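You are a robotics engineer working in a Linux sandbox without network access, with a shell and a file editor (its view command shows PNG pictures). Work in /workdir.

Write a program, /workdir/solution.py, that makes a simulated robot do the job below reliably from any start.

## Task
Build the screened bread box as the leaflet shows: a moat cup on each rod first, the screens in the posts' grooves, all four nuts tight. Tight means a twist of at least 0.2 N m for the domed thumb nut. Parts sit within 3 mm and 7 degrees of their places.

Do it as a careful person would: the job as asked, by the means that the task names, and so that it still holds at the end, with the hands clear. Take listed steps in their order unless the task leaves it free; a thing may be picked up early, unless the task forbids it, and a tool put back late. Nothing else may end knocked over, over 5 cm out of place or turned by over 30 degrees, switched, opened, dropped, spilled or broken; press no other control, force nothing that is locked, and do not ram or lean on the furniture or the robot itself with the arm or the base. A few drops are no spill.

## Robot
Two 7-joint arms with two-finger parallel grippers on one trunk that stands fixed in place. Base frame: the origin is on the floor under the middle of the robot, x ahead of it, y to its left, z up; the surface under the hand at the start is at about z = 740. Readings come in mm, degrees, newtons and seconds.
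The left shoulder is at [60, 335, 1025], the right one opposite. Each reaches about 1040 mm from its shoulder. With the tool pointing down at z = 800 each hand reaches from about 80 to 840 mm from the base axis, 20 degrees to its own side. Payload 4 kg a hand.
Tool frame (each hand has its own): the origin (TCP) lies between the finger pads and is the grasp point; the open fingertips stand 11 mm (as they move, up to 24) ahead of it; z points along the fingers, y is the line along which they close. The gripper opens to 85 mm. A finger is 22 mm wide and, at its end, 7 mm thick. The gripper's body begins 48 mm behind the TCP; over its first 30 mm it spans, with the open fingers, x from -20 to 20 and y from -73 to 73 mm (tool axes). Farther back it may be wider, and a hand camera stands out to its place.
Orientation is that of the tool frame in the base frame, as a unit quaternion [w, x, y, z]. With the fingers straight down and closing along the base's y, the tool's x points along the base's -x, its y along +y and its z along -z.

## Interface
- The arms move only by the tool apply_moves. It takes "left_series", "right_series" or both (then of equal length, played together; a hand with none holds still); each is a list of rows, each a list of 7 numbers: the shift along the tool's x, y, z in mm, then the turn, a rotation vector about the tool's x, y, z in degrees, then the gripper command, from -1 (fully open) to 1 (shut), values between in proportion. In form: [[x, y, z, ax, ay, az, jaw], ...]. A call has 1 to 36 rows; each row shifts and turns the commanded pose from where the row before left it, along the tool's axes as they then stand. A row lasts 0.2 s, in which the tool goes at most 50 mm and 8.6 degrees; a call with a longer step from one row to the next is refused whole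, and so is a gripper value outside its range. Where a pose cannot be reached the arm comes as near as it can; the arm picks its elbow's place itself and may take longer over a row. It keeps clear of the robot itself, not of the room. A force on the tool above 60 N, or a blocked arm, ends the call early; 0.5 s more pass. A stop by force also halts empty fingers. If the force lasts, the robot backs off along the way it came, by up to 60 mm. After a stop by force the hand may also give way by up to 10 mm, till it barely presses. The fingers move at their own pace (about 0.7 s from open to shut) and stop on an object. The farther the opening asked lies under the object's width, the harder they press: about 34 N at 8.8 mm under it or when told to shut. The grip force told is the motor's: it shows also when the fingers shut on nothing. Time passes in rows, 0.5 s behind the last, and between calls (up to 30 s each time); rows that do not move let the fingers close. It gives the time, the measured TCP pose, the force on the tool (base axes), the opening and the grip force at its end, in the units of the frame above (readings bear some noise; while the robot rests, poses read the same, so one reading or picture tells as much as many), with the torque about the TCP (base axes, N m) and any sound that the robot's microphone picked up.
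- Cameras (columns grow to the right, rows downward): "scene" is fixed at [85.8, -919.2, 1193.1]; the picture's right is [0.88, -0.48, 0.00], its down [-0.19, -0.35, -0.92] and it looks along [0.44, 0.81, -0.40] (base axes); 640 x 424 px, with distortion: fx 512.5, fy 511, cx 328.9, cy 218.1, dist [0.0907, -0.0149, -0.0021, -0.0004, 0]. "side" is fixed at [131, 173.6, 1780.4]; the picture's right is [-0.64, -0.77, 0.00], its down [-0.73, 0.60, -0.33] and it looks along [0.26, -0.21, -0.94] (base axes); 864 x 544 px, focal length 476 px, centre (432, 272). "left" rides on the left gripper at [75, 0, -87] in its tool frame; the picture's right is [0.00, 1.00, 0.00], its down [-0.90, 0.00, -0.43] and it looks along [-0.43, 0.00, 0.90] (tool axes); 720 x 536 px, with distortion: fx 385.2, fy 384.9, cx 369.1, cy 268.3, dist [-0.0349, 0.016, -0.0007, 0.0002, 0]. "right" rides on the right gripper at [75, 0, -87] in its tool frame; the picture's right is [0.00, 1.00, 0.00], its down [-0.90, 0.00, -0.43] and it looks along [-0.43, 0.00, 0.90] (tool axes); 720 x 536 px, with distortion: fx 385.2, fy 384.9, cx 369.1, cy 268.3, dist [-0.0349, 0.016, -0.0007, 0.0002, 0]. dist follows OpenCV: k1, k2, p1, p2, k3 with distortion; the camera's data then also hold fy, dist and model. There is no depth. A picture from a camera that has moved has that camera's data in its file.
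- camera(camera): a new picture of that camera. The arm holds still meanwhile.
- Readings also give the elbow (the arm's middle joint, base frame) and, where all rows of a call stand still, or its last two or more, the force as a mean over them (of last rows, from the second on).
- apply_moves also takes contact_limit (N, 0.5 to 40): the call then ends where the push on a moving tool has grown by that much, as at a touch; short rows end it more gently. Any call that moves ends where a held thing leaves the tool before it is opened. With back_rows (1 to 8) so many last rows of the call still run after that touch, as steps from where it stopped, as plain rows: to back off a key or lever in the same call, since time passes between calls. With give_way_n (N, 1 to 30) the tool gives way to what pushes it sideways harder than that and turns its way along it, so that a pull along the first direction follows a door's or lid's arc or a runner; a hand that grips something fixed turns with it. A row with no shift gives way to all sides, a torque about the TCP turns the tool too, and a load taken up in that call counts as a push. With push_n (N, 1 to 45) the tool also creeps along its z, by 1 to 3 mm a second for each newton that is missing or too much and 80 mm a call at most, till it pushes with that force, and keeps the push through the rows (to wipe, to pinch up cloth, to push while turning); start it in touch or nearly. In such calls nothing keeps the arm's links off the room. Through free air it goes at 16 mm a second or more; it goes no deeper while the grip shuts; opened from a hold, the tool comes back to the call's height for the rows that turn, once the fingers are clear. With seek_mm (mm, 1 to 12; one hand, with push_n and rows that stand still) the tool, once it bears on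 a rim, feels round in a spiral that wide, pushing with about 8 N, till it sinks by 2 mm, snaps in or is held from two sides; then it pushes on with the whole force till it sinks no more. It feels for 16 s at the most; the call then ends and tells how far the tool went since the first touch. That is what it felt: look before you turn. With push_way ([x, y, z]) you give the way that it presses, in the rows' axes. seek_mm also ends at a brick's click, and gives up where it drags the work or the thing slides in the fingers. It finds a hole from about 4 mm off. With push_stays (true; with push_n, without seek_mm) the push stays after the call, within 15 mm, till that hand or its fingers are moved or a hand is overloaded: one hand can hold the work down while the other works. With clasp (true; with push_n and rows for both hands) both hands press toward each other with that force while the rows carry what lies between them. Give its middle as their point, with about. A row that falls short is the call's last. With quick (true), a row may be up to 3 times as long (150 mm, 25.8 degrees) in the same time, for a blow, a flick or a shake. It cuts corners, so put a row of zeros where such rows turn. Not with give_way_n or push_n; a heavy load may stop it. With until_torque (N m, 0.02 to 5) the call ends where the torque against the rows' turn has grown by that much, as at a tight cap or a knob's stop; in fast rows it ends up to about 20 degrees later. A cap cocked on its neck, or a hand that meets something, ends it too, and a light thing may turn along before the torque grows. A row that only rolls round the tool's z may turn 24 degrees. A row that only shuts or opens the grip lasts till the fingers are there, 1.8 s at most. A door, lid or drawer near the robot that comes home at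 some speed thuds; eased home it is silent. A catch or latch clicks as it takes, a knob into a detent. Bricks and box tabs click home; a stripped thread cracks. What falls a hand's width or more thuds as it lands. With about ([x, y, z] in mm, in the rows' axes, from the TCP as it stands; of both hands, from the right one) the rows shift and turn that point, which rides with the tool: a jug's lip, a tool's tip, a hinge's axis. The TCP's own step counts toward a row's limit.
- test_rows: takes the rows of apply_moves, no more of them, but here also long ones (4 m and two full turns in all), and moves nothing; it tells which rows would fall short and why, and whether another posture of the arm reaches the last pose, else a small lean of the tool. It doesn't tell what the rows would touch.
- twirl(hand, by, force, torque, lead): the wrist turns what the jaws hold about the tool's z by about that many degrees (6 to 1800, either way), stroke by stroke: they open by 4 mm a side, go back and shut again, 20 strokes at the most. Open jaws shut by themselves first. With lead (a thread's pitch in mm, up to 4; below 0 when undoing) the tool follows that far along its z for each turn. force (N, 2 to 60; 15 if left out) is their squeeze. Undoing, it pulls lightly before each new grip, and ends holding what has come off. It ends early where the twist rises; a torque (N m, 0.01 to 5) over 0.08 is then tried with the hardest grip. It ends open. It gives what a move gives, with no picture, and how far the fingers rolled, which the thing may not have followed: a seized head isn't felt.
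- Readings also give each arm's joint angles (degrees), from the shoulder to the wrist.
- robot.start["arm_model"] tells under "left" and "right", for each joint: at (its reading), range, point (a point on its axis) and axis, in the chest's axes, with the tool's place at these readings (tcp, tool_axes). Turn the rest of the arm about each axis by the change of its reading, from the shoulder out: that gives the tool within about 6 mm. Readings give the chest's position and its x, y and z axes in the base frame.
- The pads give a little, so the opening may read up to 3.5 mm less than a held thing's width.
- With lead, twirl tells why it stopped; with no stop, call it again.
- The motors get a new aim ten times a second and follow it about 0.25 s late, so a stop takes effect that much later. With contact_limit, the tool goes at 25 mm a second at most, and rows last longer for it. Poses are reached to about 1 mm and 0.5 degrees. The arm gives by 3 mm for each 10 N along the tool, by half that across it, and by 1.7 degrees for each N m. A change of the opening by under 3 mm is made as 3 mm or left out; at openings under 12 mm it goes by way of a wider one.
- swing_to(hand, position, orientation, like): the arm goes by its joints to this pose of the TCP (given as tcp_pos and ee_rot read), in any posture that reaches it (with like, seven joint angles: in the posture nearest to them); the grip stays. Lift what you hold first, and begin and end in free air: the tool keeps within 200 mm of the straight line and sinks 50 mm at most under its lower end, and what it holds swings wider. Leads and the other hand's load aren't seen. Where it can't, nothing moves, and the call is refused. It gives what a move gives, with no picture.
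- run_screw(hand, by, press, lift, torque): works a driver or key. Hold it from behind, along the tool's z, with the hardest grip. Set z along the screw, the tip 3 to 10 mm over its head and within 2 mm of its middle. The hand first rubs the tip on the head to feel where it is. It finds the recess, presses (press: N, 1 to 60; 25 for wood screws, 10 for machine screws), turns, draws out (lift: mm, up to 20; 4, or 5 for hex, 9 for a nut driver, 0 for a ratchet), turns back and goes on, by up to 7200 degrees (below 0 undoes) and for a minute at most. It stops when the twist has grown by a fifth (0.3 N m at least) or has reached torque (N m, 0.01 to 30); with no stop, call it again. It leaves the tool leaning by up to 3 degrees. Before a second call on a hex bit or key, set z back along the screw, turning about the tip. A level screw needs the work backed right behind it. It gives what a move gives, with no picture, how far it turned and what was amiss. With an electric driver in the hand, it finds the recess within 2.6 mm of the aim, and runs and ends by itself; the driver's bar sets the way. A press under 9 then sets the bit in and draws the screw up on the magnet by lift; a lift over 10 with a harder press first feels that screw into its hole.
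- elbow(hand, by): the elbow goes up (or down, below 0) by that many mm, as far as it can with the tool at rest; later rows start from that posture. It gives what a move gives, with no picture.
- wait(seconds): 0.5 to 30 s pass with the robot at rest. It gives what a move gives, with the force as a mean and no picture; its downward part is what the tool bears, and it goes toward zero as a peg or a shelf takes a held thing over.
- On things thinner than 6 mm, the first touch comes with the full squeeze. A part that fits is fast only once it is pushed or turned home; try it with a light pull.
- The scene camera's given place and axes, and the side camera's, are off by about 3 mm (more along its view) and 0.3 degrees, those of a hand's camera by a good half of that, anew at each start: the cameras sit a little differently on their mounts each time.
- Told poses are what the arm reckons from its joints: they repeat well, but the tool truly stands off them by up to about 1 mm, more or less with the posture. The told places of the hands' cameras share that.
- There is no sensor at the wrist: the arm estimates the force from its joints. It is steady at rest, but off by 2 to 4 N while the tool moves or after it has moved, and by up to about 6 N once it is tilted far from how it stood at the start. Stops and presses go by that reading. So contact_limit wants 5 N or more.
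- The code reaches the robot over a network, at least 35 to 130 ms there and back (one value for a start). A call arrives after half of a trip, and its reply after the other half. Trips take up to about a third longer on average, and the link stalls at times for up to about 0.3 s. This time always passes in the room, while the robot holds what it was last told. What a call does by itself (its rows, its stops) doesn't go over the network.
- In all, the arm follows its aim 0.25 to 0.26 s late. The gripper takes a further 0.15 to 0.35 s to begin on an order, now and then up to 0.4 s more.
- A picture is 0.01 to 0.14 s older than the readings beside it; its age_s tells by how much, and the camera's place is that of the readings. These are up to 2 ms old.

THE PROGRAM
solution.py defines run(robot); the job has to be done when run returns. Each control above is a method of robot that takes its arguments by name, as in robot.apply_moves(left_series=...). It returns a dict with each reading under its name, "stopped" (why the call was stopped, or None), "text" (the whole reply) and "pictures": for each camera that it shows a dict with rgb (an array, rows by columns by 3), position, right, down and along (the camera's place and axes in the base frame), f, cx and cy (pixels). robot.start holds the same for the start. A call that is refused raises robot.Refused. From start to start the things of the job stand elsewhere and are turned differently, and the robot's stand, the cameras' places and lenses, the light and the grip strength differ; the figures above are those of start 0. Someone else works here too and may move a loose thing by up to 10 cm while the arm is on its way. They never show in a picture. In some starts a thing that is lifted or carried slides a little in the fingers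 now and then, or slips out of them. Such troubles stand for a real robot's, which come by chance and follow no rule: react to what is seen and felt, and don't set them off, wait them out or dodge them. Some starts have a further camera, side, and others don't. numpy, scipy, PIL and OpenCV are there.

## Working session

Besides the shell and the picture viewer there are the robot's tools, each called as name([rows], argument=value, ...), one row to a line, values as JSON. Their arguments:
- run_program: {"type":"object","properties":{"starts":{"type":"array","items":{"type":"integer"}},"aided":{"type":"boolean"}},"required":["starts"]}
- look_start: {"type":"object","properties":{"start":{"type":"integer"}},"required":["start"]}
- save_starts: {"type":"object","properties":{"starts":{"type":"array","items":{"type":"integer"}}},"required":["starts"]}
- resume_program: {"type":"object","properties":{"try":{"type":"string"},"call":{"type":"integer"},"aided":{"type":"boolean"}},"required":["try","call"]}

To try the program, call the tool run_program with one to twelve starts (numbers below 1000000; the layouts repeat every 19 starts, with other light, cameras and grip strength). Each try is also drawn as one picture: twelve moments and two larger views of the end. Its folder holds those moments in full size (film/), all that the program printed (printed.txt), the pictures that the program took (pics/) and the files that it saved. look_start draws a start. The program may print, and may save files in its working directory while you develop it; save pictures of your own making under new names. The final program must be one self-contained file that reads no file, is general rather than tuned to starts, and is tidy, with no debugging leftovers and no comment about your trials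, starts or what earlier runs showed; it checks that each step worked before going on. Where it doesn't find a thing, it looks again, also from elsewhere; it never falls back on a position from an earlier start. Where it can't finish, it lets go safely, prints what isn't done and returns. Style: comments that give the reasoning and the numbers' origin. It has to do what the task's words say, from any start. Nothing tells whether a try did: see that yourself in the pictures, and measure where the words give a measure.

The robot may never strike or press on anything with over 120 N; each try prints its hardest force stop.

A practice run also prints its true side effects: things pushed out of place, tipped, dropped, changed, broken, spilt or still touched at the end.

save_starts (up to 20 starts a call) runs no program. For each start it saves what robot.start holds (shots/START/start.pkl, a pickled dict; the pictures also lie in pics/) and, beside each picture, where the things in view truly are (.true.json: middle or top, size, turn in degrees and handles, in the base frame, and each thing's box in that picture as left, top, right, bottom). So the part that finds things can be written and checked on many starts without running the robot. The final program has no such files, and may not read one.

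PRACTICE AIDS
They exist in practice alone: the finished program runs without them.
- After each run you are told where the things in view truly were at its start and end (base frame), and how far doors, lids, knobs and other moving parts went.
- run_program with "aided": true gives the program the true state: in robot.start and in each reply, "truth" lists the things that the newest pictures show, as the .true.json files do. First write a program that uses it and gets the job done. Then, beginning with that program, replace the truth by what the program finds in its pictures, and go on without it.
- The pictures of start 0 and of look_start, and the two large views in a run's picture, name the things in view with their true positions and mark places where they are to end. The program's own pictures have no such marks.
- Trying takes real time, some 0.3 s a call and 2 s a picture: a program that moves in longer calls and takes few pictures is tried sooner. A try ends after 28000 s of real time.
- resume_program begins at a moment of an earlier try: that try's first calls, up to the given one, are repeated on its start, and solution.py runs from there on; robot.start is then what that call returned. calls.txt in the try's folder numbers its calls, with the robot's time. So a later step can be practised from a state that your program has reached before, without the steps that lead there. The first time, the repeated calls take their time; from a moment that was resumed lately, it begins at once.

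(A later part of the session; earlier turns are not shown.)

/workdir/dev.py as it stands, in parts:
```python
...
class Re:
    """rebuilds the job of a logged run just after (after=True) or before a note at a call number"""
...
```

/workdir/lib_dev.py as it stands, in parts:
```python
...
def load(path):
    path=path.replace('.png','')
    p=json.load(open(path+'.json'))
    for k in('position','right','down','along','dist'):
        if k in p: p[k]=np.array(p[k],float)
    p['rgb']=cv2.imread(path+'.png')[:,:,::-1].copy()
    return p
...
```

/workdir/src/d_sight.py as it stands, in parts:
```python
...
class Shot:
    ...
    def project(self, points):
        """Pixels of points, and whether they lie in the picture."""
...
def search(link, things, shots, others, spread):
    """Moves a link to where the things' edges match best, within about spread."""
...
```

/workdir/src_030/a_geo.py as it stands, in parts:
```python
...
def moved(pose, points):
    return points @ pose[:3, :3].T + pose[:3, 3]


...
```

```bash
cd /workdir; cat nb.sh dev.py rec.py show.py svy.py calls.py mkres.py; ls runs/033_start71 | head -20
```

```text
#!/bin/sh
# nb.sh run from to [exclude]
awk -v a=$2 -v b=$3 '$1>=a && $1<=b' runs/$1/notes.txt | grep -vE " (${4:-STOP|close}) " | awk '{ $2=""; $3=""; $4=""; print }' | sed -e 's/stopped=stopped in row \([0-9]*\) ([a-z]* hand): the [a-z ]*/row\1 /' -e 's/  */ /g' -e 's/stopped=None//' -e 's/[()]//g' | cut -c1-${W:-140}
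import glob,pickle,json,time,sys,os
def note(*a,**k): pass
for _f in sorted(glob.glob('/workdir/'+os.environ.get('SRC','src')+'/*.py')): exec(compile(open(_f).read(),_f,'exec'))
np.set_printoptions(suppress=True,linewidth=170,precision=2)
KIND={'bread box plinth':PLINTH,'rimmed floor board':FLOOR,'green roof board':ROOF,'moat cup':CUP,'grooved post':POST,'long fly screen':LONG_SCREEN,'short fly screen':SHORT_SCREEN,'domed thumb nut':NUT}
class Fake:
    class Refused(Exception): pass
    def camera(s,camera): return s.reply
def replay(run,model_from=None):
    """yields (index, arms, shot, truth) for each camera call of a logged run"""
    d=f'/workdir/runs/{run}'; L=pickle.load(open(d+'/log.pkl','rb'))
    st=dict(L[0][2])
    if 'arm_model' not in st: st['arm_model']=pickle.load(open('/workdir/shots/0/start.pkl','rb'))['arm_model']
    fk=Fake(); arms={n:Arm(fk,n,st) for n in('left','right')}
    arms['left'].other,arms['right'].other=arms['right'],arms['left']
    files={c:[f for f in sorted(glob.glob(f'{d}/pics/*_{c}.png'),key=lambda f:int(f.split('/')[-1].split('_')[0])) if '/000_' not in f] for c in arms}
    for i,(n,k,r) in enumerate(L):
        if n=='camera':
            c=k['camera']
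            if c not in arms: continue
            f=files[c].pop(0); p=dict(r['pictures'][c]); p['rgb']=cv2.imread(f)[:,:,::-1].copy()
            fk.reply={'pictures':{c:p}}; sh=arms[c].look(); sh.file=f; sh.arm=arms[c]; sh.i=i
            yield i,arms,sh,r.get('truth',[])
        elif 'refused' not in r and i:
            st.update(r)
            for c,a in arms.items():
                if k.get('hand')==c or c+'_series' in k: a.link=Link(a.pose,TOOL_SPREAD)
def true_things(truths):
    T=[]
    for t in truths:
        sh=KIND[t['name']]; p=np.array([*t['centre'][:2],t['foot_top_z'][0]])
        if any(o.shape is sh and np.linalg.norm(o.pose[:3,3]-p)<12 for o in T): continue
        th=Thing(sh,upright(p,t['yaw']),sliding(sh,20,10)); th.true=th.pose; T.append(th)
    return T
def draw(shot,seen,scale=2,box_=None):
    im=cv2.resize(shot.rgb[:,:,::-1],None,fx=scale,fy=scale,interpolation=cv2.INTER_CUBIC)
    for s in seen:
        if s.shot is not shot: continue
        m=s.pull(np.zeros(1),1.0)[0]
        for p,w in zip(s.pixels,m):
            cv2.circle(im,tuple(np.round(((p+.5)*scale-.5)*8).astype(int).tolist()),8,(0,255,0) if w>.4 else (0,0,255),-1,cv2.LINE_AA,3)
    if box_ is not None:
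        x0,y0,x1,y1=[int(v*scale) for v in box_]; im=im[max(y0,0):y1,max(x0,0):x1]
    return im
def draw_boxes(shot,boxes,im,scale=2,col=(255,0,255)):
    for b in boxes:
        for ax in range(3):
            o=[a for a in range(3) if a!=ax]
            for s1 in(1,-1):
                for s2 in(1,-1):
                    P=b[0]+s1*b[1+o[0]]*b[4,o[0]]+s2*b[1+o[1]]*b[4,o[1]]+np.linspace(-1,1,12)[:,None]*b[1+ax]*b[4,ax]
                    px,ok=shot.project(P)
                    for j in range(11):
                        if ok[j] and ok[j+1]: cv2.line(im,tuple((px[j]*scale).astype(int).tolist()),tuple((px[j+1]*scale).astype(int).tolist()),col,1,cv2.LINE_AA)
    return im
SURVEYS=[r.split('/')[-1] for r in sorted(glob.glob('/workdir/runs/01[89]_*'))]
def survey_data(run):
    R=list(replay(run)); return R[0][1],[r[2] for r in R],true_things([t for r in R for t in r[3]])
SH={s.name:s for s in [*KIND.values(),FALLEN_POST]}
@functools.lru_cache(2)
def logs(run): return [pickle.load(open(f'/workdir/runs/{run}/{n}.pkl','rb')) for n in('log','snap')]
class Re:
    """rebuilds the job of a logged run just after (after=True) or before a note at a call number"""
    def __init__(s,run,call,after=True,tag=None):
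        d=f'/workdir/runs/{run}'; L,S=logs(run); s.L=L
        k=[i for i,x in enumerate(S) if x['call']==call and tag in(None,x['tag'])][0]; now=S[k]; sn=now if after else S[k-1]
        fk=Fake(); fk.start=dict(L[0][2]); job=s.job=Job(fk); st=job.arms[0].state; arms={a.name:a for a in job.arms}
        for a,m in zip(job.arms,sn['mounts']): a.mount=Link(m,MOUNT_SPREAD/6)
        job.fixtures=sn['fixtures'] if isinstance(sn['fixtures'],dict) else {'all':sn['fixtures']}; job.things=[]
        for j,(n,p,c) in enumerate(sn['things']):
            t=Thing(SH[n],p,sliding(SH[n],2,2)); job.things.append(t)
            if n=='plinth': job.plinth=t
            elif c=='plinth': t.carrier=job.plinth; t.link=Link(inv(job.plinth.pose)@p,spread_of(.7,1))
            if now['things'][j][2] in arms:
                c=now['things'][j][2]; t.carrier=arms[c]; src=sn if sn['things'][j][2]==c else now
                lp=inv(src['tools'][c=='right'])@src['things'][j][1]; t.link=Link(lp,spread_of((3,.7,3),(1.5,3,1.5),inv(lp)))
                if 'expected' in now: t.link.expected=now['expected'][j]
        s.part=job.things[now['part']] if now['part'] is not None else None
        for t in job.things:
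            if t.carrier is job.plinth and t is not s.part:
                step=[x for x in LEAFLET if x.shape is t.shape][0]
                c=[(n,seat@sp) for n,seat in enumerate(step.seats) for sp in t.shape.spins]; n,p=c[nearest([p for _,p in c],t.link.pose)]
                if np.linalg.norm((p-t.link.pose)[:2,3])<4 and abs((p-t.link.pose)[2,3])<4+4*(step is NUTS):
                    t.seat=t.link.pose if step is NUTS else p; job.seated[step][n]=t
        files={c:[f for f in sorted(glob.glob(f'{d}/pics/*_{c}.png'),key=lambda f:int(f.split('/')[-1].split('_')[0])) if '/000_' not in f] for c in arms}
        pics=[]; n=len(now['cams'])
        for i,(nm,kw,r) in enumerate(L[:call+1]):
            if nm=='camera': pics.append((kw['camera'],r,files[kw['camera']].pop(0)))
            elif i and 'refused' not in r: st.update(r)
        for a in job.arms:
            a.aim=a.pose; a.link=Link(a.pose,TOOL_SPREAD)
            if any(t.carrier is a for t in job.things): a.opening=SHUT; a.grasped=a.width
        s.shots=[]; s.truth=[]; s.pics=pics[-n:]; s.fk=fk
        for j,(c,r,f) in enumerate(s.pics):
            if n>3:
                keep=dict(st); i=[i for i,x in enumerate(L) if x[2] is r][0]
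                for nm,kw,x in L[1:i]:
                    if nm!='camera' and 'refused' not in x: st.update(x)
                for a in job.arms: a.link=Link(a.pose,TOOL_SPREAD)
            s.shots.append(s.look(c,j)); s.truth+=r.get('truth',[])
            if n>3: st.update(keep); s.shots[-1].links[0].pose=now['cams'][j]@inv(arms[c].mount.pose)
        s.eyes=[arms[c] for c,_,_ in s.pics]
        if after and n<=3:
            for a,p in zip(job.arms,sn['tools']): a.link.pose=p
    def look(s,name,j=None):
        c,r,f=[p for p in s.pics if p[0]==name][0] if j is None else s.pics[j]
        p=dict(r['pictures'][c]); p['rgb']=cv2.imread(f)[:,:,::-1].copy(); s.fk.reply={'pictures':{c:p}}
        sh=Arm.look([a for a in s.job.arms if a.name==c][0]); sh.file=f; return sh
    def live(s):
        for a in s.job.arms: a.look=(lambda n:lambda:s.last.append(s.look(n)) or s.last[-1])(a.name)
        s.last=[]
    def show(s,out='v1.png',scale=1.3,shots=None,raw=False):
        shots=shots or s.shots; seen=sightings(s.job.things,shots,[],3)
        im=np.hstack([draw(x,[] if raw else seen,scale) for x in shots]); cv2.imwrite(out,im); return seen

# ---- development recorder (not part of the final program) ----
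import pickle as _pk, time as _tm, traceback as _tb
np.set_printoptions(suppress=True,linewidth=200,precision=2)
_KIND={'bread box plinth':PLINTH,'rimmed floor board':FLOOR,'green roof board':ROOF,'moat cup':CUP,'grooved post':POST,'long fly screen':LONG_SCREEN,'short fly screen':SHORT_SCREEN,'domed thumb nut':NUT}
_R=None; _NOTES=[]; _SNAP=[]
class _Rec:
    def __init__(s,r):
        s._r=r; s.start=r.start; s.Refused=r.Refused; s.log=[('start',{},s._slim(r.start))]; s.clock=0; s.npic=0
    def _slim(s,d):
        d=dict(d); d['pictures']={c:{k:v for k,v in p.items() if k!='rgb'} for c,p in d.get('pictures',{}).items()}; return d
    def __getattr__(s,n):
        f=getattr(s._r,n)
        def g(*a,**k):
            try: r=f(*a,**k)
            except s.Refused as e:
                s.log.append((n,k,{'refused':str(e)})); note('refused',n=n,why=str(e)[:100]); raise
            s.log.append((n,k,s._slim(r))); s.clock=r.get('clock',s.clock); s.npic+=n=='camera'
            if r.get('stopped') and 'as much as was asked' not in r['stopped'] and 'torque grew' not in r['stopped']: note('STOP',why=r['stopped'][:150])
            return r
        return g
def _true(shots_n,thing):
    best=None
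    for n,k,r in _R.log[-shots_n:]:
        for t in r.get('truth',[]):
            if _KIND.get(t['name']) is (POST if thing.shape is FALLEN_POST else thing.shape):
                d=np.array(t['centre'])-moved(thing.pose,np.array([0,0,thing.shape.height/2]))
                if best is None or np.linalg.norm(d)<np.linalg.norm(best[0]): best=d,t
    return best
def note(tag,job=None,shots=(),part=None,**k):
    txt=' '.join(f'{a}={b}' for a,b in k.items()).replace('np.float64','').replace('np.float32','')
    if part is not None:
        txt+=f' at={part.pose[:3,3].round(1)} tilt={tilt_of(part.pose):.1f}'
        t,p=_true(len(shots),part),_true(len(shots),job.plinth)
        if t: txt+=f' true-est={t[0][:2].round(1)} foot={t[1]["foot_top_z"][0]}'
        if p: txt+=f' plinth={p[0][:2].round(1)}'
    elif tag=='survey':
        txt+=' '.join(f"{t.shape.name[:5]}({t.pose[0,3]:.0f},{t.pose[1,3]:.0f},{yaw_of(t.pose):.0f})" for t in job.things)
    if job is not None:
        _SNAP.append(dict(tag=tag,call=len(_R.log)-1,pic=_R.npic,part=job.things.index(part) if part in job.things else None,
            things=[(t.shape.name,t.pose,getattr(t.carrier,'name',t.carrier and 'plinth')) for t in job.things],fixtures=dict(job.fixtures),expected=[t.link.expected for t in job.things],
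            cams=[s.pose for s in shots],mounts=[a.mount.pose for a in job.arms],tools=[a.link.pose for a in job.arms]))
    _NOTES.append(f'{len(_R.log)-1:4d} p{_R.npic} t{_R.clock:.0f} c{_tm.process_time():.0f} {tag} {txt}')
_run=run
def run(robot):
    global _R
    _R=r=_Rec(robot)
    try: _run(r)
    except Exception: _NOTES.append(_tb.format_exc()); print(_tb.format_exc()[-300:])
    finally:
        open('notes.txt','w').write('\n'.join(_NOTES)+'\n'); _pk.dump(r.log,open('log.pkl','wb')); _pk.dump(_SNAP,open('snap.pkl','wb'))
from dev import *
ims=[]
for a in sys.argv[1:]:
    run,call=a.split(':')[:2]; r=Re(run,int(call)); r.show(scale=0.9,raw=a.endswith(':r')); ims.append(cv2.imread('v1.png'))
W=max(i.shape[1] for i in ims)
cv2.imwrite('v1.png',np.vstack([np.pad(i,((0,0),(0,W-i.shape[1]),(0,0))) for i in ims]))
"""svy.py run call x y [k...]: crops of the survey that ended at a call, round a place"""
from dev import *
def survey_shots(run,call):
    R=[]
    for r in replay(run):
        if r[0]>call: break
        R.append(r)
    return R[-12:]
if __name__=='__main__':
  rows=[]
  for a in sys.argv[1:]:
    run,call,x,y=a.split(':'); R=survey_shots(run,int(call)); P=np.array([float(x),float(y),760]); ims=[]
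    for i,arms,s,t in R:
        px,ok=s.project(P[None])
        if ok[0]:
            u,v=px[0].astype(int); im=np.pad(s.rgb[:,:,::-1],((110,110),(110,110),(0,0)))[v:v+220,u:u+220]; ims.append((np.linalg.norm(s.pose[:3,3]-P),cv2.resize(im,(330,330),interpolation=cv2.INTER_CUBIC)))
    ims=[i for _,i in sorted(ims,key=lambda e:e[0])[:4]]; rows.append(np.hstack(ims+[ims[0]*0]*(4-len(ims))))
    print(a,{(t['name'][:7],*t['centre'],*t['foot_top_z'],t['yaw']) for r in R for t in r[3] if np.hypot(t['centre'][0]-P[0],t['centre'][1]-P[1])<80})
  cv2.imwrite('v1.png',np.vstack(rows))
import pickle,sys,numpy as np
from scipy.spatial.transform import Rotation as R
np.set_printoptions(suppress=True,linewidth=220,precision=1)
L=pickle.load(open(f'runs/{sys.argv[1]}/log.pkl','rb')); a,b=int(sys.argv[2]),int(sys.argv[3]); st={}
for i,(n,k,r) in enumerate(L[:b+1]):
    st.update(r)
    if i<a or n=='camera': continue
    h=k.get('hand') or ('left' if 'left_series' in k else 'right'); w,x,y,z=st[h+'_ee_rot']; M=R.from_quat([x,y,z,w]).as_matrix()
    print(i,n[:5],h[0],len(k.get(h+'_series',[])),{a:b for a,b in k.items() if a in('contact_limit','until_torque','seek_mm')} or '',np.array(st[h+'_tcp_pos']),f'yaw{np.degrees(np.arctan2(-M[1,0],-M[0,0])):.0f} w{st[h+"_width"]}',np.array(st[h+'_force']).round(),*([np.array(st[h+'_joint angles']).round()] if len(sys.argv)>4 else []),(r.get('stopped') or r.get('refused') or '')[:60],'|'.join(l[:110] for l in r.get('text','').splitlines() if not l.startswith(('clock','left','right','chest','stopped'))))
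"""mkres.py run call: writes exp/state.py, which lets the dev build go on from that moment"""
from dev import *
run,call=sys.argv[1],int(sys.argv[2]); L,S=logs(run); st={}
for n,k,r in L[:call+1]:
    if 'refused' not in r: st.update(r)
st={k:v for k,v in st.items() if k not in('pictures','text','truth')}
sn=[s for s in S if s['call']<=call][-1]
data=dict(st=st,things=[(n,p.tolist(),c) for n,p,c in sn['things']],fixtures={k:np.array(v).tolist() for k,v in sn['fixtures'].items()},mounts=[m.tolist() for m in sn['mounts']])
open('exp/state.py','w').write('\n_D='+repr(json.loads(json.dumps(data)))+'''
_init=Job.__init__
def _resume(job,robot):
    robot.start={**_D['st'],**robot.start}; robot.log[0]=('start',{},robot._slim(robot.start)); _init(job,robot)
    SH={s.name:s for s in [PLINTH,FALLEN_POST]+[x.shape for x in LEAFLET]}
    job.fixtures={k:np.array(v) for k,v in _D['fixtures'].items()}
    for a,m in zip(job.arms,_D['mounts']): a.mount=Link(np.array(m),MOUNT_SPREAD/6)
    for n,p,c in _D['things']:
        t=Thing(SH[n],np.array(p),sliding(SH[n],2,2))
        if c in('left','right'): continue
        job.things.append(t)
        if n=='plinth': job.plinth=t
        elif c=='plinth':
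            t.carrier=job.plinth; t.link=Link(inv(job.plinth.pose)@np.array(p),spread_of(2,2))
            job.confirm([x for x in LEAFLET if x.shape is t.shape][0],t)
    if len(job.seated[SHORT_SCREENS])==2 and any(t.shape is ROOF for t in job.built()): job.squared=list(job.seated[POSTS].values())
Job.__init__=_resume
''')
calls.txt
film
film.png
log.pkl
notes.txt
pics
printed.txt
snap.pkl
solution.py
```

```bash
cd /workdir; for s in 57 59 61 62 64 66 67 70 71 73 74 75; do echo "== $s: $(wc -l < runs/033_start$s/calls.txt) calls"; grep -h -i -E "^Trouble|Not done|is built" runs/033_start$s/printed.txt | cut -c1-110; done
```

```text
== 57: 1030 calls
Trouble: the right hand did not arrive: stopped in row 6 (right hand): the held thing left the tool; the comma
Trouble: no short screen is to be seen.
Trouble: there is no way for a short screen to its seat.
Trouble: there is no way for a short screen to its seat.
Trouble: there is no way for a short screen to its seat.
Trouble: there is no way for a short screen to its seat.
Trouble: there is no way for a short screen to its seat.
Trouble: there is no way for a short screen to its seat.
Trouble: there is no way for a short screen to its seat.
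Trouble: there is no way for a short screen to its seat.
Trouble: there is no way for a short screen to its seat.
Trouble: there is no way for a short screen to its seat.
Trouble: there is no way for a short screen to its seat.
Trouble: there is no way for a short screen to its seat.
Not done: 1 x short screen to fit, 1 x roof to fit, 4 x nut to fit, 4 x nut to tighten
== 59: 1106 calls
Trouble: the roof does not sit right.
The bread box is built.
== 61: 1234 calls
Trouble: the fingers shut to 0.0 mm on the cup.
Trouble: the right hand did not arrive: stopped in row 4 (right hand): the held thing left the tool; the comma
Trouble: the nut does not sit right.
Trouble: the nut has slipped out of the fingers.
Trouble: there is no way for a nut to its seat.
Trouble: there is no way for a nut to its seat.
Trouble: the fingers shut to 20.0 mm on the nut.
Trouble: the left hand did not arrive: [-5.1 -7.   0.9 -1.  -0.8 -0.3].
Trouble: the nut has slipped out of the fingers.
Trouble: there is no way for a nut to its seat.
Trouble: there is no way for a nut to its seat.
Trouble: there is no way for a nut to its seat.
Trouble: there is no way for a nut to its seat.
Trouble: there is no way for a nut to its seat.
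Not done: 1 x nut to fit, 4 x nut to tighten
== 62: 1160 calls
Trouble: the right hand did not arrive: stopped in row 4 (right hand): the held thing left the tool; the comma
The bread box is built.
== 64: 1302 calls
Trouble: the fingers shut to 0.0 mm on the cup.
Trouble: the right hand did not arrive: stopped in row 7 (right hand): the held thing left the tool; the comma
The bread box is built.
== 66: 1080 calls
Trouble: the nut is not where it was.
The bread box is built.
== 67: 1100 calls
The bread box is built.
== 70: 1240 calls
Trouble: the left hand did not arrive: stopped in row 4 (left hand): the held thing left the tool; the command
Trouble: the left hand did not arrive: stopped in row 4 (left hand): the held thing left the tool; the command
Trouble: the roof does not sit right.
Trouble: the left hand did not arrive: stopped in row 4 (left hand): the held thing left the tool; the command
The bread box is built.
== 71: 2105 calls
Trouble: the cup is not where it was.
Trouble: the left hand did not arrive: stopped in row 4 (left hand): the held thing left the tool; the command
Trouble: the right hand did not arrive: [-2.7  2.  -5.7  0.   0.5  1.5].
Trouble: the right hand did not arrive: [ 0.1 -3.6 -5.8 -0.1  0.5  0.9].
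Trouble: the nut does not go in.
Trouble: the right hand did not arrive: [ 0.3 -2.9 -5.4 -0.5  0.5 -1.2].
Trouble: the left hand did not arrive: [-3.7 -0.1 -5.1  0.5  0.6  0.8].
Trouble: the left hand did not arrive: [ 1.2  1.5 -5.7  0.3 -0.2 -0.9].
Trouble: the nut does not go in.
Trouble: the nut does not go in.
Trouble: there is no way for a nut to its seat.
Trouble: there is no way for a nut to its seat.
Trouble: there is no way for a nut to its seat.
Trouble: there is no way for a nut to its seat.
Not done: 1 x nut to fit, 4 x nut to tighten
== 73: 1213 calls
Trouble: the left hand did not arrive: stopped in row 4 (left hand): the held thing left the tool; the command
The bread box is built.
== 74: 1319 calls
Trouble: the post catches 6 mm over its seat.
The bread box is built.
== 75: 2574 calls
Trouble: the left hand did not arrive: stopped in row 13 (left hand): the held thing left the tool; the comman
Trouble: the left hand did not arrive: stopped in row 5 (left hand): the held thing left the tool; the command
Trouble: the left hand did not arrive: stopped in row 4 (left hand): the held thing left the tool; the command
Trouble: the nut does not go in.
Trouble: the nut does not go in.
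Trouble: the left hand did not arrive: stopped in row 6 (left hand): the held thing left the tool; the command
Trouble: the nut does not go in.
Trouble: the right hand did not arrive: stopped in row 4 (right hand): the held thing left the tool; the comma
Trouble: the nut does not go in.
Trouble: the nut does not go in.
Trouble: the nut does not go in.
Trouble: the left hand did not arrive: [ 1.6  2.8 -6.2  1.   0.1 -0.4].
Trouble: the nut does not go in.
Trouble: the nut does not go in.
Not done: 1 x nut to fit, 4 x nut to tighten
```

```bash
cd /workdir; W=170 sh nb.sh 033_start71 630 760 | head -50; grep -n " survey " runs/033_start71/notes.txt | cut -c1-30 | head -5; grep -n " survey " runs/033_start75/notes.txt | cut -c1-30 | head -8
```

```text
630 measure match=[79, 0.56, 60, 0.36] built=[0.63, 0.63] at=[658.5 -8.6 950.2] tilt=2.3
633 measure match=[79, 0.51, 53, 0.49] built=[0.63, 0.64] at=[659.5 -6.6 926.8] tilt=1.5
633 line miss=[-0.09 0.37 0.75 -1.49 0.08 0.01] offset=0.88
636 measure match=[79, 0.53, 53, 0.48] built=[0.65, 0.62] at=[659.4 -7. 915.4] tilt=0.3
636 down height=6.4  force=[-0.8, 0.5, 0.3]
641 measure match=[76, 0.56, 102, 0.63] built=[0.66, 0.62] at=[659.4 -6.5 915.7] tilt=0.9
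641 seated miss=[ 0.5 -0.4 0.7] turned=0 tilt=0.9
641 way what=nut arm=left at=[370. -13. 740.] seat=0 to=[ 452. -100. 909.] worth=-7
650 trouble what=the left hand did not arrive: stopped in row 4 left hand: the held thing left the tool; the comman
681 survey plint556,-53,166 cup485,37,-89 cup660,-6,46 cup627,-142,61 floor556,-53,-14 roof556,-53,166 long 572,15,-14 long 539,-120,166 short643,-74,76 short469,-32,-104
681 way what=nut arm=right at=[365. 25. 740.] seat=3 to=[ 627. -142. 909.] worth=-4
690 measure match=[79, 0.7] built=[0.0] at=[365.4 26.5 953.6] tilt=0.5
690 sunk mm=0.2
694 measure match=[74, 0.63, 76, 0.49] built=[0.66, 0.6] at=[ 626.6 -141.6 954.2] tilt=0.7
697 measure match=[78, 0.55, 74, 0.46] built=[0.7, 0.62] at=[ 626.8 -142.4 925.7] tilt=0.4
697 line miss=[ 0.43 0.71 -0.15 0.32 0.29 0. ] offset=0.83
701 measure match=[78, 0.57, 74, 0.44] built=[0.71, 0.61] at=[ 626.6 -142.5 922.9] tilt=0.5
701 down height=14.1 row3 =[-1.1, -0.8, 0.8]
704 measure match=[78, 0.6, 73, 0.45] built=[0.7, 0.6] at=[ 627.5 -145.7 922.9] tilt=0.9
704 down felt=14.1
707 measure match=[78, 0.58, 75, 0.44] built=[0.73, 0.61] at=[ 624.1 -145.3 922.6] tilt=0.8
707 line miss=[-2.22 -2.26 -3.24 0.17 0.74 -0. ] offset=3.17
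710 measure match=[78, 0.56, 73, 0.41] built=[0.73, 0.63] at=[ 625.3 -142.6 923. ] tilt=0.5
710 line miss=[-0.99 0.46 -2.8 -0.32 0.44 -0. ] offset=1.09
714 measure match=[78, 0.57, 72, 0.44] built=[0.75, 0.61] at=[ 625.2 -142.5 922.5] tilt=0.5
714 down height=13.7 row3 =[-1.6, 0.4, 0.8]
717 measure match=[78, 0.57, 73, 0.47] built=[0.69, 0.61] at=[ 628.9 -142.6 922.6] tilt=0.2
717 down felt=13.7
720 measure match=[78, 0.61, 71, 0.43] built=[0.74, 0.6] at=[ 626.8 -144.9 922.9] tilt=0.5
720 line miss=[ 0.39 -2. -2.94 -0.38 0.28 -0. ] offset=2.04
723 measure match=[78, 0.59, 73, 0.42] built=[0.76, 0.61] at=[ 625.6 -142.6 923.9] tilt=0.2
723 line miss=[-0.8 0.21 -1.91 -0.21 0.02 0. ] offset=0.84
727 measure match=[78, 0.59, 74, 0.4] built=[0.77, 0.6] at=[ 626. -143.6 922.6] tilt=0.2
727 down height=13.8 row4 =[-2.0, 0.3, 0.6]
730 measure match=[78, 0.57, 74, 0.44] built=[0.69, 0.61] at=[ 629.6 -143.4 922.5] tilt=0.7
730 down felt=13.6
733 measure match=[78, 0.6, 73, 0.37] built=[0.73, 0.61] at=[ 626.6 -145.9 922.9] tilt=0.9
733 line miss=[ 0.16 -2.97 -2.93 -0.88 -0.36 0. ] offset=2.98
736 measure match=[78, 0.62, 74, 0.41] built=[0.78, 0.62] at=[ 625.2 -141.7 923.8] tilt=1.3
736 line miss=[-1.28 1.16 -2.16 0.64 1.09 0. ] offset=1.73
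739 measure match=[75, 0.63, 75, 0.48] built=[0.77, 0.6] at=[ 626.3 -143.8 926.1] tilt=0.2
739 line miss=[-0.1 -0.75 0.15 -0.22 -0.08 0. ] offset=0.76
743 measure match=[78, 0.59, 75, 0.44] built=[0.77, 0.61] at=[ 627.1 -143.1 922.5] tilt=0.6
743 down height=13.6 row3 =[-1.4, 1.4, 2.5]
746 measure match=[78, 0.62, 75, 0.33] built=[0.86, 0.61] at=[ 625.1 -139.7 922.4] tilt=0.4
746 down felt=13.5
751 measure match=[78, 0.64, 43, 0.56] built=[0.7, 0.61] at=[ 626.1 -140. 935. ] tilt=1.3
754 measure match=[74, 0.61, 39, 0.6] built=[0.72, 0.62] at=[ 626.6 -143.1 925.2] tilt=0.3
754 line miss=[ 0.02 -0.29 -0.6 0.04 0.33 -0. ] offset=0.33
758 measure match=[77, 0.6, 28, 0.56] built=[0.72, 0.6] at=[ 626.4 -143.2 922.2] tilt=0.7
1:  31 p12 t70 c38 survey plin
44: 154 p61 t348 c92 survey pl
255: 681 p256 t1447 c255 surve
325: 836 p336 t1804 c305 surve
364: 938 p384 t2056 c344 surve
1:  31 p12 t70 c37 survey plin
8:  73 p26 t191 c76 survey pli
13: 113 p39 t300 c115 survey p
267: 737 p272 t1576 c301 surve
368: 947 p384 t2058 c368 surve
461:1145 p488 t2535 c455 surve
468:1187 p502 t2638 c474 surve
569:1396 p614 t3144 c571 surve
```

```bash
cd /workdir; cat > nutcrop.py <<'E'
"""nutcrop.py run:call ... : big crops round the part of a note"""
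from dev import *
rows=[]
for a in sys.argv[1:]:
    run,call=a.split(':')[:2]; r=Re(run,int(call)); ims=[]
    P=moved(r.part.pose,np.array([[0,0,r.part.shape.height/2]]))
    for s in r.shots:
        px,ok=s.project(P); u,v=px[0].astype(int); h=60
        im=np.pad(s.rgb[:,:,::-1],((200,200),(200,200),(0,0)))[v+200-h:v+200+h,u+200-h:u+200+h]
        rows.append(cv2.resize(im,(300,300),interpolation=cv2.INTER_CUBIC))
while len(rows)%4: rows.append(rows[0]*0)
cv2.imwrite('v1.png',np.vstack([np.hstack(rows[i:i+4]) for i in range(0,len(rows),4)]))
E
grep -E "^ ?68[1-9] .*close|^ ?6[34][0-9] .*close" runs/033_start71/notes.txt | cut -c1-50; python nutcrop.py 033_start71:633 033_start71:694 033_start71:697 033_start71:644 033_start71:684
```

```text
 646 p244 t1380 c237 close near=[('plin', 52, (0.3
 684 p257 t1472 c257 close near=[('plin', 43, (0.7Traceback (most recent call last):
  File "/workdir/nutcrop.py", line 5, in <module>
    run,call=a.split(':')[:2]; r=Re(run,int(call)); ims=[]
                                 ~~^^^^^^^^^^^^^^^
  File "/workdir/dev.py", line 66, in __init__
    k=[i for i,x in enumerate(S) if x['call']==call and tag in(None,x['tag'])][0]; now=S[k]; sn=now if after else S[k-1]
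      ~~~~~~~~~~~~~~~~~~~~~~~~~~~~~~~~~~~~~~~~~~~~~~~~~~~~~~~~~~~~~~~~~~~~~~~~^^^
IndexError: list index out of range
```

```bash
cd /workdir; python nutcrop.py 033_start71:633 033_start71:694 033_start71:697 033_start71:646 033_start71:684
```

```text
(no output)
```

View /workdir/v1.png

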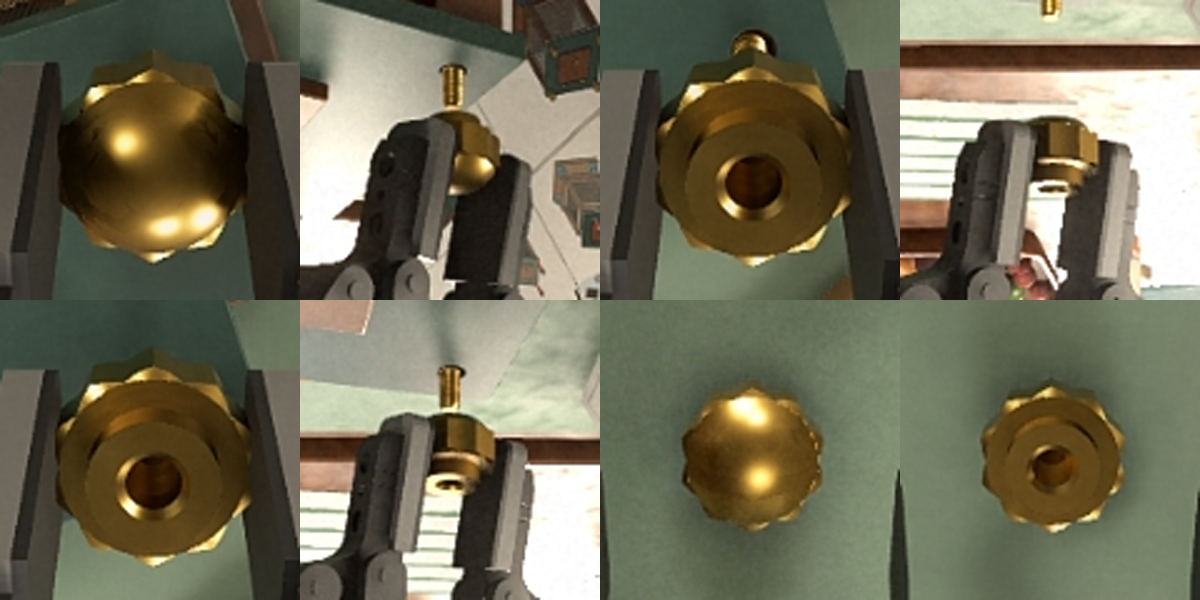

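```bash
cd /workdir; W=150 sh nb.sh 033_start75 0 1400 "STOP|measure|line|down|sunk|turned" | grep -E "trouble|way what=nut|survey" | cut -c1-120 | head -40; grep -E " close " runs/033_start75/notes.txt | awk '$1>700 {print $1}' | tr '\n' ' '
```

```text
31 survey plint434,-50,-91 floor540,226,76 roof502,-317,-81 long 393,262,88 long 359,263,88 short325,264,88 short290,265
42 trouble what=the left hand did not arrive: stopped in row 13 left hand: the held thing left the tool; the comma
73 survey plint434,-51,-91 floor540,226,76 roof502,-318,-81 long 358,263,88 long 394,262,88 short290,265,88 short325,264
82 trouble what=the left hand did not arrive: stopped in row 5 left hand: the held thing left the tool; the comman
113 survey plint434,-50,-91 floor540,226,76 roof502,-317,-81 long 360,263,88 long 394,262,88 short325,264,88 short290,26
647 way what=nut arm=right at=[289. 165. 740.] seat=3 to=[506. 40. 909.] worth=-7
673 way what=nut arm=right at=[276. 31. 740.] seat=0 to=[ 503. -140. 909.] worth=-10
698 way what=nut arm=left at=[ 282. -144. 740.] seat=2 to=[365. 42. 909.] worth=-9
706 trouble what=the left hand did not arrive: stopped in row 4 left hand: the held thing left the tool; the comman
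737 survey plint434,-49,-91 floor435,-49,-91 roof434,-48,-91 long 504,-50,-91 long 364,-48,-91 short435,41,179 short433,
737 way what=nut arm=left at=[ 256. -177. 740.] seat=2 to=[365. 42. 909.] worth=-10
912 trouble what=the nut does not go in
947 survey plint434,-49,-91 floor435,-49,-91 roof434,-49,-91 long 504,-50,-91 long 364,-48,-91 short436,41,179 short433,
947 way what=nut arm=left at=[ 258. -176. 740.] seat=1 to=[ 363. -138. 909.] worth=-11
1110 trouble what=the nut does not go in
1145 survey plint434,-49,-91 floor434,-49,-91 roof434,-49,-91 long 504,-50,-91 long 364,-48,-91 short435,41,179 short433
1145 way what=nut arm=left at=[ 258. -174. 740.] seat=2 to=[365. 42. 909.] worth=-15
1156 trouble what=the left hand did not arrive: stopped in row 6 left hand: the held thing left the tool; the comman
1187 survey plint434,-49,-91 floor435,-50,-91 roof434,-49,-91 long 504,-50,-91 long 365,-48,-91 short436,41,179 short433
1187 way what=nut arm=right at=[251. 46. 740.] seat=2 to=[365. 42. 909.] worth=-12
1361 trouble what=the nut does not go in
1396 survey plint434,-49,-91 floor435,-49,-91 roof434,-49,-91 long 504,-50,-91 long 364,-48,-91 short436,41,179 short433
1396 way what=nut arm=right at=[251. 44. 740.] seat=2 to=[365. 42. 909.] worth=-13
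702 741 951 1149 1190 1399 1438 1650 1675 1882 2092 2200 2392 
```

```bash
cd /workdir; W=170 sh nb.sh 033_start61 600 1100 "STOP|line|sunk|turned" | awk '$1>690' | cut -c1-150 | head -80
```

```text
694 trouble what=the right hand did not arrive: stopped in row 4 right hand: the held thing left the tool; the comm
725 survey plint616,-1,177 floor616,-2,177 roof616,-2,177 long 619,68,177 long 613,-71,177 short706,-5,-93 short527,3,-93 post703,-75,88 post529,73,-9
725 way what=nut arm=right at=[447. 132. 741.] seat=3 to=[703. -75. 909.] worth=-7
728 close near=['plin', 90, 0.72, 'floo', 60, 0.62, 'long', 7, 0.41, 'post', 36, 0.43, 'cup', 117, 0.7, 'nut', 80, 0.35] at=[445.5 132. 740. ] tilt=0.
734 measure match=[87, 0.38] built=[0.0] at=[444.5 131. 953.2] tilt=8.9
738 measure match=[77, 0.33, 72, 0.29] built=[0.67, 0.63] at=[704.7 -76.2 955.7] tilt=1.0
741 measure match=[77, 0.29, 70, 0.34] built=[0.68, 0.64] at=[703.2 -74.9 926. ] tilt=0.9
745 measure match=[77, 0.33, 64, 0.21] built=[0.67, 0.64] at=[700.7 -75.5 921.1] tilt=1.1
745 down height=12.2 row4 =[-0.2, 0.3, -0.2]
748 measure match=[47, 0.18, 51, 0.51] built=[0.66, 0.63] at=[692.1 -78.1 899.1] tilt=2.2
748 down felt=-9.8
753 measure match=[80, 0.32, 104, 0.38] built=[0.64, 0.65] at=[698.8 -77.8 916.1] tilt=2.0
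753 trouble what=the nut does not sit right
782 doubtful match=0.43 at=[697.1 -79.7 916.9] tilt=9.1
782 survey plint616,-1,177 floor616,-2,177 roof616,-2,177 long 619,68,177 long 613,-71,177 short706,-5,-93 short526,3,-93 post703,-75,88 post529,73,-9
782 way what=nut arm=right at=[697. -79. 916.] seat=3 to=[703. -75. 909.] worth=-11
785 measure match=[102, 0.39] built=[0.79] at=[696.6 -77.9 917.6] tilt=10.9
791 measure match=[91, 0.35] built=[0.0] at=[695.9 -78.5 951.5] tilt=9.4
795 measure match=[82, 0.39, 26, 0.19] built=[0.7, 0.63] at=[704.9 -77. 953.4] tilt=5.8
798 measure match=[95, 0.35, 38, 0.3] built=[0.75, 0.62] at=[703.8 -75.2 925.1] tilt=1.0
802 measure match=[106, 0.37, 39, 0.29] built=[0.71, 0.64] at=[704.5 -73.9 923.7] tilt=5.3
802 down height=14.7 row4 =[0.6, 1.4, 0.0]
805 measure match=[73, 0.27, 24, 0.26] built=[0.73, 0.64] at=[704.5 -85. 917.3] tilt=4.3
805 down felt=8.3
808 measure match=[84, 0.28, 24, 0.35] built=[0.73, 0.64] at=[702.7 -79. 928.1] tilt=12.6
811 measure match=[74, 0.32, 36, 0.46] built=[0.71, 0.64] at=[698.3 -76.9 928.7] tilt=3.3
814 measure match=[71, 0.33, 25, 0.4] built=[0.72, 0.63] at=[704.9 -79.3 925.9] tilt=1.5
816 trouble what=the nut has slipped out of the fingers
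848 doubtful match=0.16 at=[699.7 -83.8 911.9] tilt=4.5
848 survey plint619,-4,177 floor618,-5,177 roof618,-5,177 long 622,65,177 long 615,-74,177 short708,-9,-93 short529,0,-93 post704,-79,88 post532,70,-9
848 way what=nut arm=left at=[345. -21. 740.] seat=2 to=[712. 61. 909.] worth=-7
852 close near=['plin', 25, 0.64, 'cup', 14, 0.68, 'nut', 40, 0.72] at=[345.7 -22.1 740. ] tilt=0.0
858 measure match=[40, 0.72] built=[0.0] at=[345.3 -22.7 953.4] tilt=0.3
862 measure match=[38, 0.74, 77, 0.36] built=[0.64, 0.65] at=[710. 63.6 951.7] tilt=1.3
865 measure match=[40, 0.68, 77, 0.45] built=[0.61, 0.66] at=[711.5 60.7 926.1] tilt=0.3
868 measure match=[40, 0.68, 77, 0.4] built=[0.59, 0.66] at=[712.2 60.7 915.7] tilt=1.2
868 down height=6.8  force=[-1.6, 1.5, -0.2]
873 measure match=[40, 0.79, 102, 0.57] built=[0.69, 0.66] at=[712. 60.9 915.8] tilt=0.3
873 seated miss=[0.1 0.3 0.5] turned=0 tilt=0.3
873 trouble what=there is no way for a nut to its seat
902 survey plint619,-5,177 floor618,-5,177 roof618,-5,177 long 622,65,177 long 615,-74,177 short709,-9,-93 short531,0,-93 post704,-79,88 post532,70,-9
902 trouble what=there is no way for a nut to its seat
930 survey plint619,-5,177 floor618,-5,177 roof618,-4,177 long 622,65,177 long 615,-74,177 short709,-9,-93 short530,1,-93 post705,-79,88 post532,70,-9
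930 way what=nut arm=right at=[674. -86. 911.] seat=3 to=[705. -79. 909.] worth=-8
933 close near=['plin', 62, 0.4, 'floo', 68, 0.83, 'roof', 168, 0.48, 'long', 58, 0.56, 'post', 86, 0.68, 'cup', 60, 0.74, 'nut', 8, 0.37, 'nut', 97, 
936 trouble what=the fingers shut to 20.0 mm on the nut
967 survey plint619,-4,177 floor619,-4,177 roof619,-4,177 long 622,65,177 long 615,-73,177 short709,-9,-93 short529,1,-93 post705,-79,88 post532,71,-9
967 way what=nut arm=left at=[675. -91. 909.] seat=3 to=[705. -79. 909.] worth=-12
971 close near=['plin', 15, 0.54, 'roof', 69, 0.86, 'nut', 103, 0.27] at=[679.2 -90.6 909.1] tilt=0.0
977 measure match=[94, 0.36] built=[0.0] at=[674. -88.2 959. ] tilt=13.1
981 measure match=[93, 0.35, 29, 0.33] built=[0.81, 0.7] at=[701.4 -77.2 957.1] tilt=16.9
984 measure match=[94, 0.34, 34, 0.39] built=[0.72, 0.69] at=[705.4 -78.6 926.8] tilt=3.8
987 measure match=[95, 0.34, 37, 0.29] built=[0.76, 0.69] at=[704.6 -79.1 926.6] tilt=0.8
991 measure match=[93, 0.31, 35, 0.34] built=[0.78, 0.69] at=[704.6 -78. 926.7] tilt=3.5
991 down height=17.5 row4 =[-0.9, 0.9, -0.2]
994 measure match=[94, 0.33, 35, 0.33] built=[0.86, 0.7] at=[702.7 -78.1 926.2] tilt=3.4
994 down felt=17.0
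997 measure match=[92, 0.31, 34, 0.4] built=[0.8, 0.7] at=[703.4 -77.9 926.2] tilt=3.0
1000 measure match=[95, 0.3, 34, 0.44] built=[0.78, 0.7] at=[705. -78.2 926.1] tilt=1.0
1004 measure match=[105, 0.31, 31, 0.32] built=[0.83, 0.7] at=[704. -75.7 927.3] tilt=0.2
1004 down height=18.1 row4 =[-1.2, 0.5, -0.8]
1007 measure match=[87, 0.25, 28, 0.31] built=[0.84, 0.7] at=[700.4 -65.9 923.5] tilt=2.6
1007 down felt=14.3
1010 measure match=[91, 0.33, 14, 0.47] built=[0.81, 0.7] at=[704. -78.1 929.8] tilt=3.4
1013 measure match=[91, 0.29, 18, 0.45] built=[0.78, 0.7] at=[705.7 -78.9 929.9] tilt=0.7
1017 measure match=[85, 0.31, 21, 0.35] built=[0.82, 0.7] at=[705.1 -80.9 928.4] tilt=1.3
1017 down height=19.3 row4 =[-0.9, 1.5, -0.1]
1020 measure match=[89, 0.3, 17, 0.46] built=[0.78, 0.7] at=[711.8 -74.3 927.4] tilt=1.8
1020 down felt=18.2
1023 measure match=[90, 0.29, 19, 0.34] built=[0.77, 0.7] at=[708.1 -76.4 928.6] tilt=1.9
1026 measure match=[86, 0.28, 21, 0.44] built=[0.79, 0.69] at=[707.8 -76.3 929.4] tilt=4.4
1027 trouble what=the left hand did not arrive: [-5.1 -7. 0.9 -1. -0.8 -0.3]
1062 survey plint619,-5,177 floor618,-5,177 roof618,-5,177 long 622,65,177 long 615,-74,177 short708,-10,-93 short531,0,-93 post704,-79,87 post532,71,
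1062 way what=nut arm=right at=[678. -86. 909.] seat=3 to=[705. -80. 909.] worth=-14
1065 close near=['plin', 63, 0.41, 'floo', 70, 0.84, 'roof', 171, 0.43, 'long', 60, 0.59, 'post', 84, 0.71, 'cup', 63, 0.78, 'nut', 94, 0.2] at=[679.6
1071 measure match=[76, 0.31] built=[0.0] at=[683. -82.4 952.8] tilt=7.0
1075 measure match=[77, 0.25, 27, 0.35] built=[0.67, 0.62] at=[701.6 -83.9 956.9] tilt=4.6
1078 measure match=[69, 0.24, 28, 0.52] built=[0.71, 0.62] at=[706.7 -76.6 925.6] tilt=3.6
1081 measure match=[73, 0.22, 11, 0.44] built=[0.78, 0.62] at=[702. -81.8 929.2] tilt=4.4
1084 measure match=[69, 0.24, 4, 0.35] built=[0.73, 0.63] at=[704.5 -79.3 928.1] tilt=1.9
```

```bash
cd /workdir; python nutcrop.py 033_start61:728 033_start61:734 033_start61:785 033_start61:933 033_start61:971 033_start61:1065 033_start75:741 033_start75:1190 033_start75:1438 033_start75:1675 033_start75:2092 033_start75:2392
```

```text
(no output)
```

View /workdir/v1.png

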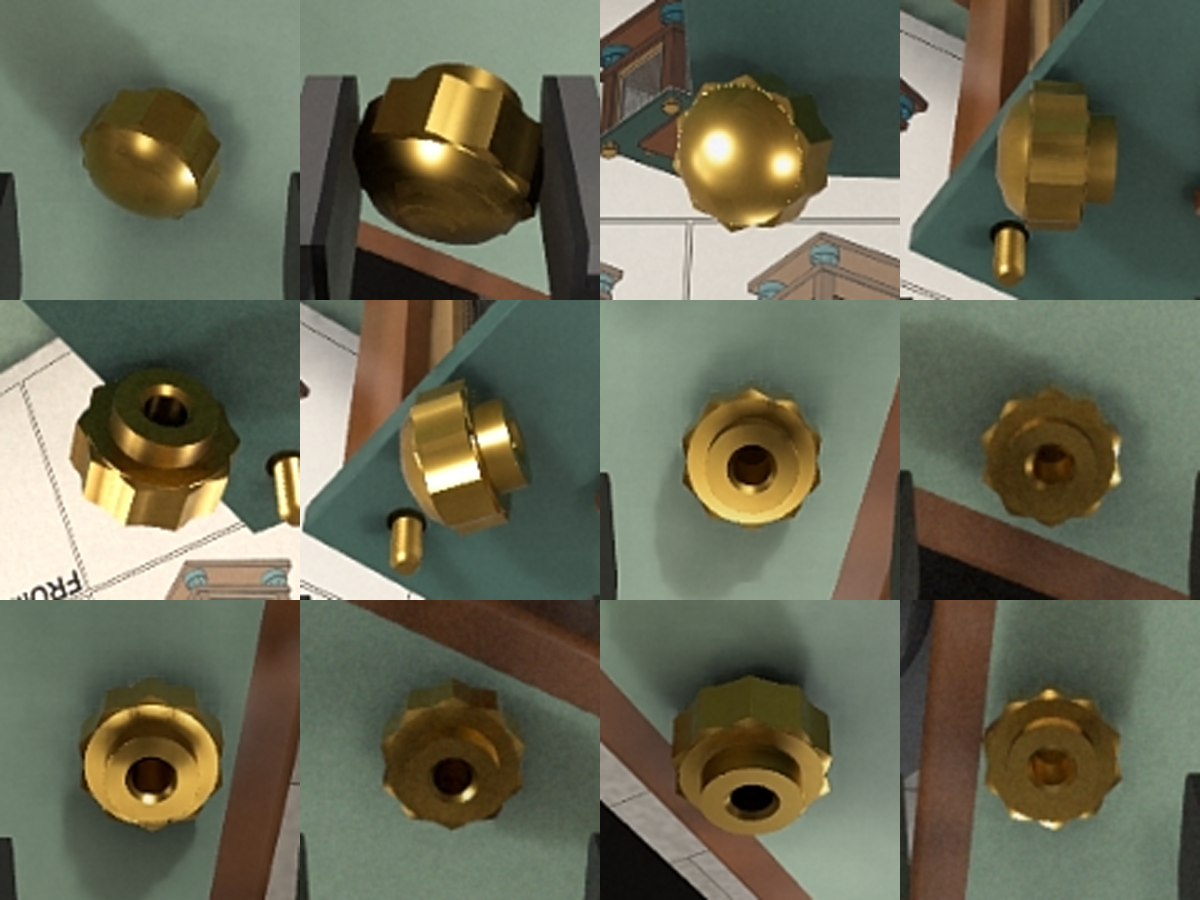

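```bash
cd /workdir; cat > slipstat.py <<'E'
import glob,pickle,re,numpy as np
for d in sorted(glob.glob('runs/0[23]*')):
    try: N=open(d+'/notes.txt').read().splitlines(); L=pickle.load(open(d+'/log.pkl','rb'))
    except Exception: continue
    what=None; out=[]
    for l in N:
        m=re.search(r' way what=(.*?) arm=(\w+)',l)
        if m: what=m.group(1); arm=m.group(2)
        if 'STOP' in l and 'left the tool' in l:
            c=int(l.split()[0]); r=L[c][2]; h='left' if '(left hand)' in l else 'right'
            out.append(f"{what}@{c} z{r[h+'_tcp_pos'][2]:.0f}")
    if len(L)>500 or out: print(d[5:],len(L),out)
E
python slipstat.py
```

```text
024_start1 505 []
025_start0 597 []
025_start2 641 []
025_start6 507 []
025_start9 345 ['post@344 z881']
027_start12 696 ['post@336 z1038']
027_start13 1129 []
027_start14 1144 []
027_start18 1094 []
027_start2 1094 []
027_start4 1049 []
028_start12 191 ['post@115 z987']
028_start9 253 ['fallen post@182 z997']
029_start45 1165 []
029_start48 1316 []
029_start54 1465 []
030_start38 1075 ['cup@99 z830']
030_start39 1079 []
030_start41 1246 []
030_start43 1170 ['cup@97 z830', 'post@354 z940']
030_start44 1173 []
030_start46 1142 []
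030_start47 1128 []
030_start50 1443 []
030_start52 951 []
030_start53 1160 ['post@321 z1041']
030_start55 965 []
030_start68 1160 []
033_start57 1031 ['short screen@426 z1023']
033_start59 1107 []
033_start61 1235 ['nut@694 z812']
033_start62 1161 ['nut@585 z810']
033_start64 1303 ['post@339 z1042']
033_start66 1081 []
033_start67 1101 []
033_start70 1241 ['cup@72 z829', 'long screen@419 z903', 'nut@696 z812']
033_start71 2106 ['nut@650 z812', 'nut@1989 z816']
033_start73 1214 ['cup@158 z830']
033_start74 1321 []
033_start75 2575 ['cup@42 z998', 'cup@82 z944', 'nut@706 z812', 'nut@1156 z980', 'nut@1403 z812']
```

```bash
cd /workdir; W=170 sh nb.sh 033_start57 480 700 "STOP|line|turned" | cut -c1-150 | grep -B6 -A4 "trouble" | head -30; grep " survey " runs/033_start57/notes.txt | sed -n 2,4p | cut -c1-600
```

```text
508 down slid=-0.4  force=[0.4, 0.5, 4.6]
513 measure match=[111, 0.9, 141, 0.68] built=[0.71, 0.6] at=[ 510. -130.4 795.4] tilt=0.7
513 seated miss=[ 1.6 -0.9 -0.4] turned=0.9 tilt=0.8
513 way what=square arm=right at=[ 438. -128. 796.] grip=0 turned=4.8
518 measure match=[192, 0.61] built=[0.72] at=[ 437.5 -127.5 795.9] tilt=0.3
524 measure match=[196, 0.64] built=[0.71] at=[ 437.4 -127.2 795.7] tilt=0.2
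525 trouble what=no short screen is to be seen
553 survey plint510,-39,-91 floor510,-39,-91 long 580,-40,89 long 440,-37,-91 post578,-131,90 post438,-127,-1 post442,53,-91 post582,50,179 cup443,52,
553 trouble what=there is no way for a short screen to its seat
581 survey plint510,-39,-91 floor510,-39,-91 long 579,-40,89 long 440,-37,-91 post578,-131,90 post438,-127,-1 post442,53,-90 post581,50,179 cup442,52,
609 survey plint510,-39,-91 floor510,-39,-91 long 580,-40,89 long 440,-37,-91 post579,-131,89 post438,-128,-1 post442,53,-91 post582,50,180 cup443,52,
609 trouble what=there is no way for a short screen to its seat
637 survey plint510,-39,-91 floor510,-39,-91 long 580,-40,89 long 440,-37,-91 post578,-131,90 post438,-127,-1 post442,53,-91 post582,50,179 cup443,52,
637 trouble what=there is no way for a short screen to its seat
665 survey plint510,-39,-91 floor510,-39,-91 long 579,-40,89 long 440,-37,-91 post578,-131,90 post438,-127,-1 post442,53,-90 post581,50,179 cup442,52,
693 survey plint510,-39,-91 floor510,-39,-91 long 580,-40,89 long 440,-37,-91 post579,-131,90 post438,-127,-1 post442,53,-91 post582,50,179 cup443,52,
693 trouble what=there is no way for a short screen to its seat
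 457 p175 t944 c156 survey plint(510,-39,-91) floor(510,-40,-91) long (579,-40,89) long (440,-37,-91) post(578,-131,89) post(438,-127,1) post(442,52,-90) post(582,50,179) cup(442,52,-106) cup(582,50,-46) cup(578,-131,59) cup(438,-127,104) roof(500,-294,-81) short(283,273,75) nut(316,-147,2) nut(258,28,-13) nut(347,-9,-14) nut(362,128,-18)
 485 p187 t1020 c179 survey plint(510,-39,-91) floor(510,-40,-91) long (580,-40,89) long (439,-37,-91) post(579,-131,88) post(438,-127,1) post(442,53,-91) post(582,50,179) cup(443,52,-106) cup(582,50,-46) cup(578,-131,59) cup(438,-127,104) roof(501,-294,-81) short(283,273,75) nut(316,-147,2) nut(258,28,-14) nut(347,-9,-16) nut(362,128,-16)
 553 p213 t1182 c213 survey plint(510,-39,-91) floor(510,-39,-91) long (580,-40,89) long (440,-37,-91) post(578,-131,90) post(438,-127,-1) post(442,53,-91) post(582,50,179) cup(443,52,-106) cup(582,50,-46) cup(578,-130,59) cup(438,-127,104) short(509,-129,178) roof(500,-294,-81) short(515,-155,-1) nut(347,-9,-16) nut(316,-147,2) nut(258,28,-13) nut(362,129,-18)
```

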